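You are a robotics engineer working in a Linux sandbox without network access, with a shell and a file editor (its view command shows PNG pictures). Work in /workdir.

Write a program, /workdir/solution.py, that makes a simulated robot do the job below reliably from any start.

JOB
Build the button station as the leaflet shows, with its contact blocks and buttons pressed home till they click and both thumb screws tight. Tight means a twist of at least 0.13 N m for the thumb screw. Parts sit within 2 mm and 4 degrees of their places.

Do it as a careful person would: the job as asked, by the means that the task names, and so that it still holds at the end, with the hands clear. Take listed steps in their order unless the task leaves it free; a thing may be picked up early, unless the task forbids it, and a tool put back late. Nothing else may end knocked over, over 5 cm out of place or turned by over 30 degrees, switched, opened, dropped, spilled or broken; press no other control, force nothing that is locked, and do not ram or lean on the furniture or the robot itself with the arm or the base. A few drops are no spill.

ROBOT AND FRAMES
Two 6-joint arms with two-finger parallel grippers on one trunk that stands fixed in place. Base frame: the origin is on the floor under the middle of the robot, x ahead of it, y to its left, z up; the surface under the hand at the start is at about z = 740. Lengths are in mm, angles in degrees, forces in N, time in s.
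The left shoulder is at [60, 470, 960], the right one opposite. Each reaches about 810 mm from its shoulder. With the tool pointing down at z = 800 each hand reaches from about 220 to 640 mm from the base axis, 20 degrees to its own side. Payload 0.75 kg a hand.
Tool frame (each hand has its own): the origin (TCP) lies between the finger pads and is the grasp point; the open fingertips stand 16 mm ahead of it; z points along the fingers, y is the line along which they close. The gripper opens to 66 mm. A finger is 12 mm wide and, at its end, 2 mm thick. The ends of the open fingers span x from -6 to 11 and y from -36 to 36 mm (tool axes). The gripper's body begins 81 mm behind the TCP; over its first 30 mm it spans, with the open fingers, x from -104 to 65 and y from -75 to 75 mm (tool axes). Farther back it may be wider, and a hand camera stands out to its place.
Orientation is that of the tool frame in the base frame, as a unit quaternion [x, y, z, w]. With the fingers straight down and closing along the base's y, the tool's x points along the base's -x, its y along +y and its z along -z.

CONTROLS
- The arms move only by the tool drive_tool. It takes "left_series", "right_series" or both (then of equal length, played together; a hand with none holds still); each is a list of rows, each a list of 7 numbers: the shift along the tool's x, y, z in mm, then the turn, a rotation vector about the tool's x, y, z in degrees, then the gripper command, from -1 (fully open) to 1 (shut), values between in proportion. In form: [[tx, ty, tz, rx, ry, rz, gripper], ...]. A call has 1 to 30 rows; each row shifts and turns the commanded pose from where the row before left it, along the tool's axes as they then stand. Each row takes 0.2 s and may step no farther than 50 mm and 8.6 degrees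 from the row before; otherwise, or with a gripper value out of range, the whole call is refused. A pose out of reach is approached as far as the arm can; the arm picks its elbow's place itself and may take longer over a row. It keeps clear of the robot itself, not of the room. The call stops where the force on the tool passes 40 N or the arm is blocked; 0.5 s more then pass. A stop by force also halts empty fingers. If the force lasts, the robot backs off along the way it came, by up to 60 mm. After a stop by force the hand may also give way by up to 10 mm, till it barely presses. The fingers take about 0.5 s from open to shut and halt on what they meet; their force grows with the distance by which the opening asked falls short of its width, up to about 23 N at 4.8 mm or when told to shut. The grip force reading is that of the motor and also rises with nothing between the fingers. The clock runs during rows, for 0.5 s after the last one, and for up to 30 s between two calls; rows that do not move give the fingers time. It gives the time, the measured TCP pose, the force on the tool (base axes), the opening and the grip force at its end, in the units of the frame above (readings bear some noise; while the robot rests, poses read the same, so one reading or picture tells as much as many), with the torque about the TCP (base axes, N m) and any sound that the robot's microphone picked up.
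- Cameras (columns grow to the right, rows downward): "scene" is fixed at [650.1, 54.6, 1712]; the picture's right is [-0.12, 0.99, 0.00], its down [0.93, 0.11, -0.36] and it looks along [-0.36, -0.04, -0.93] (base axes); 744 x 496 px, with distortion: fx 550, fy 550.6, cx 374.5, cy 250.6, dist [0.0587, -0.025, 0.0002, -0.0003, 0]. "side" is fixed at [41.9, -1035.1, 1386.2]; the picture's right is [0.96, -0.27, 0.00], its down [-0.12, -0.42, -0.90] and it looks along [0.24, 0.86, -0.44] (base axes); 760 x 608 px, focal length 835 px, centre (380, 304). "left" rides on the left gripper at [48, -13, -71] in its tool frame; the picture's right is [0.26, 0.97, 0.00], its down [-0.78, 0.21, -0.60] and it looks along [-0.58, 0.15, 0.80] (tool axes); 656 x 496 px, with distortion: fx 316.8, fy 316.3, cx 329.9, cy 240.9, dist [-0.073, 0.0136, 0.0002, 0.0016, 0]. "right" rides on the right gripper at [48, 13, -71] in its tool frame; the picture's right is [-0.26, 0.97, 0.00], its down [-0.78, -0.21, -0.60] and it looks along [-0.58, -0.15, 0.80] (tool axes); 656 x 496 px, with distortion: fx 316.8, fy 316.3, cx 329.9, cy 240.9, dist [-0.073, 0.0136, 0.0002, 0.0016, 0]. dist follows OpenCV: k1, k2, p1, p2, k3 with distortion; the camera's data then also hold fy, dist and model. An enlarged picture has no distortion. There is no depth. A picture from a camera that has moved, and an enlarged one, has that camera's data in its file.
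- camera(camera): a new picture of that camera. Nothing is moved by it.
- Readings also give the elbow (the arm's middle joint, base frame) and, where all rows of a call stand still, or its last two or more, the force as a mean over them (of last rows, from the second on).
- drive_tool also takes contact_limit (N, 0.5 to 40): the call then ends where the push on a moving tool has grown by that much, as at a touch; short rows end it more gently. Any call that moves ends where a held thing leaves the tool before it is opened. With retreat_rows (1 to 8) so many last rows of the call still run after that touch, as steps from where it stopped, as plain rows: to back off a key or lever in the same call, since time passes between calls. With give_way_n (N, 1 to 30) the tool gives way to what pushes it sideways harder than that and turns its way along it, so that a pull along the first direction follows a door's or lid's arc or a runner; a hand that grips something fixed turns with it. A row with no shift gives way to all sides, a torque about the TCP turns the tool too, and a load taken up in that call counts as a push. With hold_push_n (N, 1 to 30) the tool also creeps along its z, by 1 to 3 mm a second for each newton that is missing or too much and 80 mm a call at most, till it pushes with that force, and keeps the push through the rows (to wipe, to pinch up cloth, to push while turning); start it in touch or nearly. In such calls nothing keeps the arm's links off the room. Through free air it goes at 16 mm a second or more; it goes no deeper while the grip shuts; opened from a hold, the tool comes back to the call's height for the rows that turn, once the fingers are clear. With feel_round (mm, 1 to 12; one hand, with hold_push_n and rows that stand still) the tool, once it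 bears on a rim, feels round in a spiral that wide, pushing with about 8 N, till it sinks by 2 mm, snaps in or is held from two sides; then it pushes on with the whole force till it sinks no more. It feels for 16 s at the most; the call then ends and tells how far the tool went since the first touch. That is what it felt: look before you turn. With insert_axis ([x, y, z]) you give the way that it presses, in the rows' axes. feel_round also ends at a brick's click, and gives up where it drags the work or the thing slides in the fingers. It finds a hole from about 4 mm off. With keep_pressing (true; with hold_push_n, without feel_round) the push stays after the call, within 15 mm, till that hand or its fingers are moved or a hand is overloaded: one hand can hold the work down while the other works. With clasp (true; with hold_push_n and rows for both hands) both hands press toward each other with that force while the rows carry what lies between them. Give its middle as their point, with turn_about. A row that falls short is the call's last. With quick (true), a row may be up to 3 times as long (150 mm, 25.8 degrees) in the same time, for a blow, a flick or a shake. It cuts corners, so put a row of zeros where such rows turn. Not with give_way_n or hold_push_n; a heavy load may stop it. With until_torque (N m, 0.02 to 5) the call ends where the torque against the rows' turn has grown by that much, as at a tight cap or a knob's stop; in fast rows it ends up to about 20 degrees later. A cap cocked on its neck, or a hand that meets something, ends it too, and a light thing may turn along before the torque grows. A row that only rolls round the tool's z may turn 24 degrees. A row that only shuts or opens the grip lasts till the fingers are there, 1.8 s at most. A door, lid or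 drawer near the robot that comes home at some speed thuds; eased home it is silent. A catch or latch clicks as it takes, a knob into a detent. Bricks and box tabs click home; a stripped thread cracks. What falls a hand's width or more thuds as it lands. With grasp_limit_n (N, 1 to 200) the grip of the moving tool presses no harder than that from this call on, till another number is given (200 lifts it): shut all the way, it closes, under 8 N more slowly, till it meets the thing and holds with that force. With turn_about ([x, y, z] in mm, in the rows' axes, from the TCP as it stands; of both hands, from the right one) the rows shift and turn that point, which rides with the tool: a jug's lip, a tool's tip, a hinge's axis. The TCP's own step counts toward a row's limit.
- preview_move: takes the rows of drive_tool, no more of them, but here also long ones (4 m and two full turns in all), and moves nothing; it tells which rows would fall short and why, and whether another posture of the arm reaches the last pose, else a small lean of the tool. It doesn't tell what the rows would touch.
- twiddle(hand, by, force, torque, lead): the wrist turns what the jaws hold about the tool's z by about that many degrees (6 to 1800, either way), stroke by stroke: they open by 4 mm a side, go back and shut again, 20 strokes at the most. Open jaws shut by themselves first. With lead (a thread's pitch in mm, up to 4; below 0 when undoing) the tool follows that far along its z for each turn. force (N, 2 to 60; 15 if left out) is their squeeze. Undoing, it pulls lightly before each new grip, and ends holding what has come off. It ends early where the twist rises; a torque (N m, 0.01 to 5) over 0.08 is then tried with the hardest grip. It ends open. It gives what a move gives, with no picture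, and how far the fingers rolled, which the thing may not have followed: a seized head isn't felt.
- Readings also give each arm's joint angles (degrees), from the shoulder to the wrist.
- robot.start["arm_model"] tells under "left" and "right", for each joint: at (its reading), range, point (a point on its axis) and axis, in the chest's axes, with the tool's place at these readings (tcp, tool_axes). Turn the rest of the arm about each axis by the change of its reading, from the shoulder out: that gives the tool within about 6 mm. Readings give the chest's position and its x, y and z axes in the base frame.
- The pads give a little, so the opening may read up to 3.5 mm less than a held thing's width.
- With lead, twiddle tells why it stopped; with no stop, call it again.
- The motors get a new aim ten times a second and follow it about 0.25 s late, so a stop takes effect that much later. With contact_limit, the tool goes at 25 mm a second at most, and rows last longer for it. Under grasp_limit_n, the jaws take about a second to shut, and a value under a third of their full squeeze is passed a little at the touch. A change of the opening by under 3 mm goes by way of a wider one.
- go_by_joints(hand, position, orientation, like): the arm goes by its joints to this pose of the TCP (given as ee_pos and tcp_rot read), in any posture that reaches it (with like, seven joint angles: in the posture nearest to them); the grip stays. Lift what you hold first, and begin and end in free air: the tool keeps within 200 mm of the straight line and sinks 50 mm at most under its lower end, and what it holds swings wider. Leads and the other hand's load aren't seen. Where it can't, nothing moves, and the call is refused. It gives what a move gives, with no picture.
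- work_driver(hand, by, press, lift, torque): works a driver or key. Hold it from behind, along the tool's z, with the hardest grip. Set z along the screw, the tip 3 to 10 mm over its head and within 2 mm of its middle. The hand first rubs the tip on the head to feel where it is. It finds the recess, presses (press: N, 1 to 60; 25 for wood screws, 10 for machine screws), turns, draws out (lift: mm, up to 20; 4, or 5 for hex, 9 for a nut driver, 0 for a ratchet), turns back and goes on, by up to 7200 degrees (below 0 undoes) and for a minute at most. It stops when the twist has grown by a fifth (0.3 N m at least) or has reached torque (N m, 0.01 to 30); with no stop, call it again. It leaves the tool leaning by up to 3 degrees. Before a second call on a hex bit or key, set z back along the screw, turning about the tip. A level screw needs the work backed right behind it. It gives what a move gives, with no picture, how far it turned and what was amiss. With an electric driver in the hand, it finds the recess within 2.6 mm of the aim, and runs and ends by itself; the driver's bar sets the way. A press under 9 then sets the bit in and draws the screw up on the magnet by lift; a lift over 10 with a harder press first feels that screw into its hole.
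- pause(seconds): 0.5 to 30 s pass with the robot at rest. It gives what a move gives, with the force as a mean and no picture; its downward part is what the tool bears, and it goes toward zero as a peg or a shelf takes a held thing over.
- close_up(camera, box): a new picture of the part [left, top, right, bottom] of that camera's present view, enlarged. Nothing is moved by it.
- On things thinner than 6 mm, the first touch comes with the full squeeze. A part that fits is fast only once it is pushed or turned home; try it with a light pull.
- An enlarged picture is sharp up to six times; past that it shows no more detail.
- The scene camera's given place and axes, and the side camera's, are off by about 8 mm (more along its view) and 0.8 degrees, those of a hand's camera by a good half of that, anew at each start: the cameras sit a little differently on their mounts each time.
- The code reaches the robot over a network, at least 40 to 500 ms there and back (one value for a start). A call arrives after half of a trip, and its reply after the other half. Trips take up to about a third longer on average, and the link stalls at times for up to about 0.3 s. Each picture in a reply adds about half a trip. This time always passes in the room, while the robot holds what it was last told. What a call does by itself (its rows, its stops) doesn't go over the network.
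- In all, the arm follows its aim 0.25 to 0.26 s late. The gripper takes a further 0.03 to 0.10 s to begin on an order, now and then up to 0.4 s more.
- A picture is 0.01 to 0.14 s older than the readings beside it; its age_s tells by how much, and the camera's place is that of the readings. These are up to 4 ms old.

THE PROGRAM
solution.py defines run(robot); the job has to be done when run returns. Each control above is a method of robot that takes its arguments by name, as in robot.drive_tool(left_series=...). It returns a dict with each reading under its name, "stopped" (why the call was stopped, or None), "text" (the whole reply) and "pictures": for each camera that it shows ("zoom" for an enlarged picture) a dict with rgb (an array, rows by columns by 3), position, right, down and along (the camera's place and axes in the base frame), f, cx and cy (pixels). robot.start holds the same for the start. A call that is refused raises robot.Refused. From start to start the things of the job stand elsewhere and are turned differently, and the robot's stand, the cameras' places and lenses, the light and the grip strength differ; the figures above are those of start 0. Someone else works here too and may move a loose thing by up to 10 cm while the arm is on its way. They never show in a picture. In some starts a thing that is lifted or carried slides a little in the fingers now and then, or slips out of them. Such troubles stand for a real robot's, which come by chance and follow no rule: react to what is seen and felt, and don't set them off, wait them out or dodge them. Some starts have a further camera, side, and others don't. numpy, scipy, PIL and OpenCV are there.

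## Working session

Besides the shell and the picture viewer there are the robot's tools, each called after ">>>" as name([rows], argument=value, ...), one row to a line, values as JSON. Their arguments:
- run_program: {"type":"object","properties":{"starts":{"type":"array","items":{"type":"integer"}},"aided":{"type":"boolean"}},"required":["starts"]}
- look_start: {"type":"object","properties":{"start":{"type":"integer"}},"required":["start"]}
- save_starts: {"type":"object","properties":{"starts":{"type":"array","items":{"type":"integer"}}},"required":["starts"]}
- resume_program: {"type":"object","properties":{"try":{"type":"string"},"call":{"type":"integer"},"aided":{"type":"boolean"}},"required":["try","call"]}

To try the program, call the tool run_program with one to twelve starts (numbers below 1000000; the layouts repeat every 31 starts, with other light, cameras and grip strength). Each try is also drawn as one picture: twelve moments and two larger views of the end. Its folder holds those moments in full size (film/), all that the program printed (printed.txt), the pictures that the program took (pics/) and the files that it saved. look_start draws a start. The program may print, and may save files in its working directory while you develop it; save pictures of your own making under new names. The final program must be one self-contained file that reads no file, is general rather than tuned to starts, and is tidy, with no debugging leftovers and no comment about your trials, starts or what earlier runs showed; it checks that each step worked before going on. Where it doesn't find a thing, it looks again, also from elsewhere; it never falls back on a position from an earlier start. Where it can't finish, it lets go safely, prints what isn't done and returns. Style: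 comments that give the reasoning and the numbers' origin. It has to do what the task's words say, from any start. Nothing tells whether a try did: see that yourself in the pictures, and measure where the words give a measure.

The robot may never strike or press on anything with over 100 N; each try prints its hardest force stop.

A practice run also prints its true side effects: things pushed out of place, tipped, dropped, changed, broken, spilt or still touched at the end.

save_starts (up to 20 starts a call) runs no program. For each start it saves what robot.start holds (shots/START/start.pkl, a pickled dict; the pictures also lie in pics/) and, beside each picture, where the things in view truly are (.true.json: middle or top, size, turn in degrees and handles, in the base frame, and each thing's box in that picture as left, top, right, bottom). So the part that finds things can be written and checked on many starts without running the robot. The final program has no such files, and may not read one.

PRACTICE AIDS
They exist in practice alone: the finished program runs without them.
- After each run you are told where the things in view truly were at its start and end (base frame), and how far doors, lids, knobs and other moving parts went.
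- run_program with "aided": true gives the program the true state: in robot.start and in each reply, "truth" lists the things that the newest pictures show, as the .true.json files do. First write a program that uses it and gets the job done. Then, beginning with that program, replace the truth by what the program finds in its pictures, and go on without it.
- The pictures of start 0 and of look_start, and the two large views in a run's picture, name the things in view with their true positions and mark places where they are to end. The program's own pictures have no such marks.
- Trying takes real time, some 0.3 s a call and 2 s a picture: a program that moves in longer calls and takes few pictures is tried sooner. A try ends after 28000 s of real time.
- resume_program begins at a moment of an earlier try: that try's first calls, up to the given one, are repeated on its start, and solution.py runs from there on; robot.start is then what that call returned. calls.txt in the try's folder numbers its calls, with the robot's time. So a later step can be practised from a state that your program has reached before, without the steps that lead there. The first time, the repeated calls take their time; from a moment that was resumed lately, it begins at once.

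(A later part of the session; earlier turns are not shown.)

>>> run_program(starts=[272,273,274,275,276,277,278,281,283,285,293,299])

```text
start 272: the program ran to its end; ended at 1076 s after 593 calls; force stops 0; side effects: none; picture: runs/040_start272/film.png
truly, at the start (base frame, mm): station cover middle [530.0, -130.0, 767.0], turned -90.0 degrees; white contact block middle [617.0, -110.0, 749.0], turned 180.0 degrees; green contact block middle [529.0, 228.0, 755.0], turned 117.0 degrees; blue contact block middle [422.0, 168.0, 764.0], turned -101.0 degrees; red contact block middle [614.0, 72.0, 760.0], turned -87.0 degrees; white button middle [459.0, -316.0, 763.0], turned -176.0 degrees; green button middle [571.0, -375.0, 763.0], turned 101.0 degrees; blue button middle [323.0, -434.0, 763.0], turned -13.0 degrees; red button middle [323.0, -277.0, 767.0], turned -83.0 degrees; thumb screw middle [457.0, -78.0, 759.0], turned 53.0 degrees; thumb screw middle [365.0, -328.0, 759.0], turned 83.0 degrees; station base middle [395.0, -121.0, 760.0], turned -90.0 degrees; station kit board middle [455.0, -130.0, 767.0], turned -90.0 degrees
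truly, at the end (base frame, mm): station cover middle [395.0, -131.0, 783.0], turned -90.0 degrees; white contact block middle [395.0, -68.0, 768.0], turned 90.0 degrees; green contact block middle [395.0, -110.0, 768.0], turned -90.0 degrees; blue contact block middle [394.0, -152.0, 768.0], turned 90.0 degrees; red contact block middle [394.0, -194.0, 768.0], turned 90.0 degrees; white button middle [395.0, -68.0, 801.0], turned 123.0 degrees; green button middle [395.0, -110.0, 801.0], turned 4.0 degrees; blue button middle [395.0, -152.0, 801.0], turned -9.0 degrees; red button middle [394.0, -194.0, 805.0], turned -151.0 degrees; thumb screw middle [395.0, -30.0, 788.0], turned 14.0 degrees; thumb screw middle [394.0, -232.0, 788.0], turned 107.0 degrees
The button station is built.

start 273: the program ran to its end; ended at 1373 s after 695 calls; force stops 0; side effects: none; picture: runs/040_start273/film.png
truly, at the start (base frame, mm): station cover middle [480.0, -45.0, 767.0], turned 91.0 degrees; white contact block middle [472.0, 159.0, 764.0], turned 106.0 degrees; green contact block middle [438.0, 232.0, 764.0], turned 75.0 degrees; blue contact block middle [291.0, 185.0, 749.0], turned 55.0 degrees; red contact block middle [503.0, 230.0, 764.0], turned -149.0 degrees; white button middle [652.0, -326.0, 754.0], turned 47.0 degrees; green button middle [332.0, -23.0, 763.0], turned -139.0 degrees; blue button middle [515.0, -216.0, 763.0], turned 13.0 degrees; red button middle [496.0, -292.0, 767.0], turned 87.0 degrees; thumb screw middle [319.0, 40.0, 753.0], turned -41.0 degrees; thumb screw middle [536.0, -60.0, 759.0], turned 67.0 degrees; station base middle [395.0, -71.0, 760.0], turned -90.0 degrees; station kit board middle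 [455.0, -80.0, 767.0], turned -90.0 degrees
truly, at the end (base frame, mm): station cover middle [395.0, -80.0, 783.0], turned -90.0 degrees; white contact block middle [394.0, -17.0, 768.0], turned -90.0 degrees; green contact block middle [394.0, -59.0, 768.0], turned 90.0 degrees; blue contact block middle [394.0, -101.0, 768.0], turned -90.0 degrees; red contact block middle [394.0, -143.0, 768.0], turned 90.0 degrees; white button middle [395.0, -17.0, 801.0], turned 78.0 degrees; green button middle [395.0, -59.0, 801.0], turned 57.0 degrees; blue button middle [395.0, -101.0, 801.0], turned -116.0 degrees; red button middle [395.0, -143.0, 805.0], turned -23.0 degrees; thumb screw middle [394.0, 21.0, 788.0], turned 137.0 degrees; thumb screw middle [394.0, -181.0, 788.0], turned 85.0 degrees
Setback: the second thumb screw has missed its hole.
The button station is built.

start 274: the program ran to its end; ended at 1183 s after 663 calls; force stops 0; side effects: none; picture: runs/040_start274/film.png
truly, at the start (base frame, mm): station cover middle [530.0, -180.0, 767.0], turned -90.0 degrees; white contact block middle [528.0, 129.0, 764.0], turned 179.0 degrees; green contact block middle [439.0, 113.0, 764.0], turned -123.0 degrees; blue contact block middle [320.0, -164.0, 764.0], turned -30.0 degrees; red contact block middle [340.0, 171.0, 749.0], turned -105.0 degrees; white button middle [256.0, -268.0, 754.0], turned -13.0 degrees; green button middle [482.0, -366.0, 763.0], turned -87.0 degrees; blue button middle [297.0, -455.0, 754.0], turned -24.0 degrees; red button middle [655.0, -218.0, 760.0], turned 8.0 degrees; thumb screw middle [477.0, -146.0, 759.0], turned 175.0 degrees; thumb screw middle [331.0, -341.0, 759.0],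 turned 136.0 degrees; station base middle [395.0, -171.0, 760.0], turned -90.0 degrees; station kit board middle [455.0, -180.0, 767.0], turned -90.0 degrees; button station leaflet middle [772.0, -95.0, 873.0], turned -92.0 degrees
truly, at the end (base frame, mm): station cover middle [396.0, -178.0, 783.0], turned -91.0 degrees; white contact block middle [396.0, -116.0, 768.0], turned -91.0 degrees; green contact block middle [396.0, -158.0, 768.0], turned 90.0 degrees; blue contact block middle [396.0, -200.0, 768.0], turned -90.0 degrees; red contact block middle [395.0, -242.0, 768.0], turned -91.0 degrees; white button middle [396.0, -115.0, 801.0], turned -47.0 degrees; green button middle [396.0, -157.0, 801.0], turned -83.0 degrees; blue button middle [396.0, -199.0, 801.0], turned 19.0 degrees; red button middle [395.0, -241.0, 805.0], turned 85.0 degrees; thumb screw middle [396.0, -78.0, 788.0], turned -43.0 degrees; thumb screw middle [395.0, -280.0, 788.0], turned 109.0 degrees
Setback: the second thumb screw has missed its hole.
The button station is built.

start 275: the program ran to its end; ended at 872 s after 607 calls; force stops 0; side effects: none; picture: runs/040_start275/film.png
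truly, at the start (base frame, mm): station cover middle [530.0, 120.0, 767.0], turned -90.0 degrees; white contact block middle [317.0, 453.0, 761.0], turned 38.0 degrees; green contact block middle [425.0, 301.0, 764.0], turned -19.0 degrees; blue contact block middle [438.0, 414.0, 764.0], turned -178.0 degrees; red contact block middle [618.0, 146.0, 755.0], turned 175.0 degrees; white button middle [476.0, -35.0, 763.0], turned 170.0 degrees; green button middle [285.0, -20.0, 754.0], turned -70.0 degrees; blue button middle [498.0, -258.0, 754.0], turned -121.0 degrees; red button middle [328.0, -146.0, 767.0], turned -174.0 degrees; thumb screw middle [316.0, 294.0, 759.0], turned 79.0 degrees; thumb screw middle [397.0, -38.0, 759.0], turned 98.0 degrees; station base middle [395.0, 129.0, 760.0], turned -90.0 degrees; station kit board middle [455.0, 120.0, 767.0], turned -90.0 degrees; button station leaflet middle [761.0, 81.0, 873.0], turned -84.0 degrees
truly, at the end (base frame, mm): station cover middle [396.0, 119.0, 783.0], turned -90.0 degrees; white contact block middle [396.0, 182.0, 768.0], turned -90.0 degrees; green contact block middle [396.0, 140.0, 768.0], turned -90.0 degrees; blue contact block middle [396.0, 98.0, 768.0], turned 90.0 degrees; red contact block middle [396.0, 56.0, 768.0], turned 90.0 degrees; white button middle [396.0, 182.0, 801.0], turned -52.0 degrees; green button middle [396.0, 140.0, 801.0], turned 119.0 degrees; blue button middle [396.0, 98.0, 801.0], turned 34.0 degrees; red button middle [396.0, 56.0, 805.0], turned -71.0 degrees; thumb screw middle [396.0, 220.0, 788.0], turned -94.0 degrees; thumb screw middle [396.0, 18.0, 788.0], turned 165.0 degrees
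The button station is built.

start 276: the program ran to its end; ended at 808 s after 553 calls; force stops 0; side effects: none; picture: runs/040_start276/film.png
truly, at the start (base frame, mm): station cover middle [530.0, 20.0, 767.0], turned -90.0 degrees; white contact block middle [278.0, 249.0, 755.0], turned -15.0 degrees; green contact block middle [519.0, 260.0, 764.0], turned -76.0 degrees; blue contact block middle [593.0, 259.0, 764.0], turned 158.0 degrees; red contact block middle [438.0, 326.0, 764.0], turned 155.0 degrees; white button middle [292.0, -59.0, 754.0], turned 102.0 degrees; green button middle [406.0, -199.0, 763.0], turned -2.0 degrees; blue button middle [458.0, -76.0, 763.0], turned 17.0 degrees; red button middle [289.0, -193.0, 756.0], turned 89.0 degrees; thumb screw middle [504.0, 331.0, 759.0], turned -77.0 degrees; thumb screw middle [326.0, -294.0, 759.0], turned 138.0 degrees; station base middle [395.0, 29.0, 760.0], turned -90.0 degrees; station kit board middle [455.0, 20.0, 767.0], turned -90.0 degrees; button station leaflet middle [753.0, -37.0, 873.0], turned -83.0 degrees
truly, at the end (base frame, mm): station cover middle [395.0, 20.0, 783.0], turned -90.0 degrees; white contact block middle [394.0, 83.0, 768.0], turned -90.0 degrees; green contact block middle [394.0, 41.0, 768.0], turned -90.0 degrees; blue contact block middle [394.0, -1.0, 768.0], turned 90.0 degrees; red contact block middle [394.0, -43.0, 768.0], turned 90.0 degrees; white button middle [395.0, 83.0, 801.0], turned 12.0 degrees; green button middle [395.0, 41.0, 801.0], turned -137.0 degrees; blue button middle [395.0, -1.0, 801.0], turned 79.0 degrees; red button middle [395.0, -43.0, 805.0], turned -158.0 degrees; thumb screw middle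 [395.0, 121.0, 788.0], turned -118.0 degrees; thumb screw middle [394.0, -81.0, 788.0], turned 139.0 degrees
The button station is built.

start 277: the program ran to its end; ended at 917 s after 553 calls; force stops 0; side effects: none; picture: runs/040_start277/film.png
truly, at the start (base frame, mm): station cover middle [558.0, 5.0, 767.0], turned -80.0 degrees; white contact block middle [510.0, 352.0, 761.0], turned -6.0 degrees; green contact block middle [422.0, 265.0, 764.0], turned -13.0 degrees; blue contact block middle [585.0, 196.0, 764.0], turned 119.0 degrees; red contact block middle [469.0, 190.0, 764.0], turned -84.0 degrees; white button middle [258.0, -276.0, 754.0], turned 164.0 degrees; green button middle [332.0, -367.0, 754.0], turned -77.0 degrees; blue button middle [451.0, 56.0, 763.0], turned 0.0 degrees; red button middle [444.0, -332.0, 758.0], turned 108.0 degrees; thumb screw middle [265.0, -51.0, 769.0], turned 61.0 degrees; thumb screw middle [451.0, -223.0, 759.0], turned -70.0 degrees; station base middle [395.0, 29.0, 760.0], turned -90.0 degrees; station kit board middle [455.0, 20.0, 767.0], turned -90.0 degrees
truly, at the end (base frame, mm): station cover middle [394.0, 21.0, 783.0], turned -90.0 degrees; white contact block middle [394.0, 84.0, 768.0], turned -90.0 degrees; green contact block middle [394.0, 42.0, 768.0], turned -90.0 degrees; blue contact block middle [394.0, 0.0, 768.0], turned 90.0 degrees; red contact block middle [394.0, -42.0, 768.0], turned -89.0 degrees; white button middle [394.0, 84.0, 801.0], turned 122.0 degrees; green button middle [394.0, 42.0, 801.0], turned 96.0 degrees; blue button middle [394.0, 0.0, 801.0], turned -89.0 degrees; red button middle [394.0, -42.0, 805.0], turned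 3.0 degrees; thumb screw middle [394.0, 122.0, 788.0], turned 15.0 degrees; thumb screw middle [394.0, -80.0, 788.0], turned -118.0 degrees
Setback: the white button has slid in the jaws.
The button station is built.

start 278: the program ran to its end; ended at 913 s after 572 calls; force stops 0; side effects: none; picture: runs/040_start278/film.png
truly, at the start (base frame, mm): station cover middle [494.0, 126.0, 767.0], turned 82.0 degrees; white contact block middle [399.0, 342.0, 764.0], turned 92.0 degrees; green contact block middle [302.0, 141.0, 761.0], turned 62.0 degrees; blue contact block middle [438.0, 434.0, 764.0], turned -62.0 degrees; red contact block middle [585.0, 147.0, 764.0], turned 12.0 degrees; white button middle [453.0, -177.0, 763.0], turned 88.0 degrees; green button middle [582.0, 44.0, 763.0], turned -47.0 degrees; blue button middle [320.0, 92.0, 763.0], turned 7.0 degrees; red button middle [431.0, -236.0, 758.0], turned 94.0 degrees; thumb screw middle [492.0, 417.0, 759.0], turned -101.0 degrees; thumb screw middle [567.0, -163.0, 759.0], turned 178.0 degrees; station base middle [395.0, 129.0, 760.0], turned -90.0 degrees; station kit board middle [455.0, 120.0, 767.0], turned -90.0 degrees; button station leaflet middle [756.0, 213.0, 873.0], turned -91.0 degrees
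truly, at the end (base frame, mm): station cover middle [394.0, 120.0, 783.0], turned -90.0 degrees; white contact block middle [394.0, 183.0, 768.0], turned 90.0 degrees; green contact block middle [394.0, 141.0, 768.0], turned 90.0 degrees; blue contact block middle [394.0, 99.0, 768.0], turned -90.0 degrees; red contact block middle [394.0, 57.0, 768.0], turned 90.0 degrees; white button middle [394.0, 183.0, 801.0], turned -58.0 degrees; green button middle [394.0, 141.0, 801.0], turned 168.0 degrees; blue button middle [394.0, 99.0, 801.0], turned -92.0 degrees; red button middle [394.0, 57.0, 805.0], turned -51.0 degrees; thumb screw middle [394.0, 221.0, 788.0], turned -123.0 degrees; thumb screw middle [394.0, 19.0, 788.0], turned 130.0 degrees
The button station is built.

start 281: the program ran to its end; ended at 1097 s after 646 calls; force stops 0; side effects: none; picture: runs/040_start281/film.png
truly, at the start (base frame, mm): station cover middle [580.0, 70.0, 767.0], turned -90.0 degrees; white contact block middle [424.0, 381.0, 764.0], turned 37.0 degrees; green contact block middle [344.0, 144.0, 749.0], turned -152.0 degrees; blue contact block middle [533.0, 389.0, 764.0], turned 131.0 degrees; red contact block middle [547.0, 244.0, 764.0], turned 54.0 degrees; white button middle [527.0, -247.0, 763.0], turned 36.0 degrees; green button middle [385.0, -241.0, 763.0], turned -107.0 degrees; blue button middle [515.0, -89.0, 763.0], turned -109.0 degrees; red button middle [398.0, -155.0, 767.0], turned -90.0 degrees; thumb screw middle [608.0, 275.0, 759.0], turned 46.0 degrees; thumb screw middle [380.0, -114.0, 778.0], turned -55.0 degrees; station base middle [445.0, 79.0, 760.0], turned -90.0 degrees; station kit board middle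 [505.0, 70.0, 767.0], turned -90.0 degrees
truly, at the end (base frame, mm): station cover middle [444.0, 69.0, 783.0], turned -90.0 degrees; white contact block middle [444.0, 132.0, 768.0], turned -90.0 degrees; green contact block middle [444.0, 90.0, 768.0], turned 90.0 degrees; blue contact block middle [444.0, 48.0, 768.0], turned 90.0 degrees; red contact block middle [444.0, 6.0, 768.0], turned 90.0 degrees; white button middle [444.0, 132.0, 801.0], turned 46.0 degrees; green button middle [444.0, 90.0, 801.0], turned 56.0 degrees; blue button middle [444.0, 48.0, 801.0], turned -56.0 degrees; red button middle [444.0, 6.0, 805.0], turned 108.0 degrees; thumb screw middle [444.0, 170.0, 788.0], turned -99.0 degrees; thumb screw middle [444.0, -32.0, 788.0], turned 4.0 degrees
Setback: the cover has left the jaws.
Setback: the right hand could not be lined up.
The button station is built.

start 283: the program ran to its end; ended at 808 s after 588 calls; force stops 0; side effects: none; picture: runs/040_start283/film.png
truly, at the start (base frame, mm): station cover middle [530.0, -80.0, 767.0], turned -90.0 degrees; white contact block middle [297.0, 178.0, 760.0], turned 75.0 degrees; green contact block middle [319.0, 303.0, 755.0], turned -7.0 degrees; blue contact block middle [589.0, -48.0, 764.0], turned -139.0 degrees; red contact block middle [547.0, 130.0, 764.0], turned -179.0 degrees; white button middle [289.0, -115.0, 754.0], turned -47.0 degrees; green button middle [378.0, -394.0, 763.0], turned 80.0 degrees; blue button middle [318.0, -302.0, 763.0], turned -83.0 degrees; red button middle [392.0, -478.0, 758.0], turned -18.0 degrees; thumb screw middle [444.0, 313.0, 747.0], turned 78.0 degrees; thumb screw middle [569.0, -367.0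, 756.0], turned -88.0 degrees; station base middle [395.0, -71.0, 760.0], turned -90.0 degrees; station kit board middle [455.0, -80.0, 767.0], turned -90.0 degrees; button station leaflet middle [766.0, -12.0, 873.0], turned -94.0 degrees
truly, at the end (base frame, mm): station cover middle [394.0, -82.0, 783.0], turned -90.0 degrees; white contact block middle [394.0, -19.0, 768.0], turned -90.0 degrees; green contact block middle [394.0, -61.0, 768.0], turned -90.0 degrees; blue contact block middle [394.0, -103.0, 768.0], turned 90.0 degrees; red contact block middle [394.0, -145.0, 768.0], turned 90.0 degrees; white button middle [394.0, -19.0, 801.0], turned 4.0 degrees; green button middle [394.0, -61.0, 801.0], turned 61.0 degrees; blue button middle [394.0, -103.0, 801.0], turned -179.0 degrees; red button middle [395.0, -145.0, 805.0], turned -62.0 degrees; thumb screw middle [394.0, 19.0, 788.0], turned -20.0 degrees; thumb screw middle [394.0, -183.0, 788.0], turned 48.0 degrees
The button station is built.

start 285: the program ran to its end; ended at 1162 s after 687 calls; force stops 0; side effects: none; picture: runs/040_start285/film.png
truly, at the start (base frame, mm): station cover middle [530.0, 20.0, 767.0], turned -90.0 degrees; white contact block middle [278.0, 231.0, 749.0], turned 8.0 degrees; green contact block middle [306.0, 173.0, 762.0], turned 63.0 degrees; blue contact block middle [427.0, 395.0, 755.0], turned 22.0 degrees; red contact block middle [282.0, 50.0, 749.0], turned -77.0 degrees; white button middle [569.0, -267.0, 763.0], turned -54.0 degrees; green button middle [457.0, 24.0, 763.0], turned -159.0 degrees; blue button middle [353.0, -272.0, 763.0], turned 135.0 degrees; red button middle [377.0, -165.0, 767.0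], turned 8.0 degrees; thumb screw middle [528.0, 286.0, 759.0], turned 158.0 degrees; thumb screw middle [462.0, -18.0, 759.0], turned -12.0 degrees; station base middle [395.0, 29.0, 760.0], turned -90.0 degrees; station kit board middle [455.0, 20.0, 767.0], turned -90.0 degrees; button station leaflet middle [760.0, -14.0, 873.0], turned -79.0 degrees
truly, at the end (base frame, mm): station cover middle [396.0, 20.0, 783.0], turned -90.0 degrees; white contact block middle [395.0, 83.0, 768.0], turned 90.0 degrees; green contact block middle [395.0, 41.0, 768.0], turned 90.0 degrees; blue contact block middle [396.0, -1.0, 768.0], turned -90.0 degrees; red contact block middle [396.0, -43.0, 768.0], turned 90.0 degrees; white button middle [395.0, 83.0, 801.0], turned 112.0 degrees; green button middle [396.0, 41.0, 801.0], turned 58.0 degrees; blue button middle [396.0, -1.0, 801.0], turned -26.0 degrees; red button middle [396.0, -43.0, 805.0], turned -92.0 degrees; thumb screw middle [395.0, 121.0, 788.0], turned -129.0 degrees; thumb screw middle [396.0, -81.0, 788.0], turned -174.0 degrees
Setback: the red contact block has left the jaws.
Setback: the first thumb screw has missed its hole.
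Setback: the white button has slid in the jaws.
Setback: the white button does not stand in its place.
Setback: the white button has slid in the jaws.
The button station is built.

start 293: the program ran to its end; ended at 863 s after 627 calls; force stops 0; side effects: none; picture: runs/040_start293/film.png
truly, at the start (base frame, mm): station cover middle [510.0, -3.0, 767.0], turned 88.0 degrees; white contact block middle [336.0, -20.0, 764.0], turned -26.0 degrees; green contact block middle [445.0, 325.0, 764.0], turned 121.0 degrees; blue contact block middle [513.0, 237.0, 764.0], turned 161.0 degrees; red contact block middle [349.0, 269.0, 764.0], turned 83.0 degrees; white button middle [591.0, -208.0, 763.0], turned 18.0 degrees; green button middle [320.0, -273.0, 763.0], turned 64.0 degrees; blue button middle [256.0, -146.0, 754.0], turned 45.0 degrees; red button middle [525.0, -249.0, 767.0], turned 101.0 degrees; thumb screw middle [418.0, 384.0, 747.0], turned -76.0 degrees; thumb screw middle [308.0, -361.0, 750.0], turned 104.0 degrees; station base middle [395.0, 29.0, 760.0], turned -90.0 degrees; station kit board middle [455.0, 20.0, 767.0], turned -90.0 degrees
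truly, at the end (base frame, mm): station cover middle [394.0, 20.0, 783.0], turned -90.0 degrees; white contact block middle [394.0, 83.0, 768.0], turned -90.0 degrees; green contact block middle [394.0, 41.0, 768.0], turned 90.0 degrees; blue contact block middle [394.0, -1.0, 768.0], turned -90.0 degrees; red contact block middle [394.0, -43.0, 768.0], turned -90.0 degrees; white button middle [394.0, 83.0, 801.0], turned 89.0 degrees; green button middle [394.0, 41.0, 801.0], turned -166.0 degrees; blue button middle [394.0, -1.0, 801.0], turned -144.0 degrees; red button middle [394.0, -43.0, 805.0], turned 19.0 degrees; thumb screw middle [394.0, 121.0, 788.0], turned -14.0 degrees; thumb screw middle [394.0, -81.0, 788.0], turned 168.0 degrees
The button station is built.

start 299: the program ran to its end; ended at 1249 s after 786 calls; force stops 0; side effects: none; picture: runs/040_start299/film.png
truly, at the start (base frame, mm): station cover middle [588.0, 40.0, 767.0], turned 109.0 degrees; white contact block middle [615.0, 361.0, 755.0], turned -18.0 degrees; green contact block middle [593.0, 252.0, 764.0], turned 62.0 degrees; blue contact block middle [333.0, 140.0, 749.0], turned 114.0 degrees; red contact block middle [422.0, 422.0, 755.0], turned -120.0 degrees; white button middle [463.0, -372.0, 754.0], turned -141.0 degrees; green button middle [313.0, -217.0, 754.0], turned -127.0 degrees; blue button middle [473.0, -225.0, 763.0], turned -23.0 degrees; red button middle [459.0, -290.0, 767.0], turned 121.0 degrees; thumb screw middle [526.0, 288.0, 759.0], turned -161.0 degrees; thumb screw middle [605.0, -274.0, 760.0], turned 17.0 degrees; station base middle [445.0, 29.0, 760.0], turned -90.0 degrees; station kit board middle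 [505.0, 20.0, 767.0], turned -90.0 degrees; button station leaflet middle [820.0, 81.0, 873.0], turned -106.0 degrees
truly, at the end (base frame, mm): station cover middle [445.0, 20.0, 783.0], turned -90.0 degrees; white contact block middle [445.0, 83.0, 768.0], turned 89.0 degrees; green contact block middle [445.0, 41.0, 768.0], turned 90.0 degrees; blue contact block middle [445.0, -1.0, 768.0], turned 90.0 degrees; red contact block middle [445.0, -43.0, 768.0], turned 90.0 degrees; white button middle [446.0, 83.0, 801.0], turned -139.0 degrees; green button middle [445.0, 41.0, 801.0], turned 72.0 degrees; blue button middle [445.0, -1.0, 801.0], turned 152.0 degrees; red button middle [445.0, -43.0, 805.0], turned -44.0 degrees; thumb screw middle [445.0, 121.0, 788.0], turned -91.0 degrees; thumb screw middle [445.0, -81.0, 788.0], turned 95.0 degrees
The button station is built.
```

```bash
cd /workdir && md5sum solution.py /tmp/final_v3.py && wc -l solution.py && python3 -m py_compile solution.py && echo compiled && grep -nE "open\(|pickle|np\.load|imread|imwrite|truth|\.save\(" solution.py | head; ls
```

```text
c30e25697e7aec1ecc7d4317a306c8cc  solution.py
c30e25697e7aec1ecc7d4317a306c8cc  /tmp/final_v3.py
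2363 solution.py
compiled
__pycache__
dev
pics
runs
shots
solution.py
src
start0
view
```

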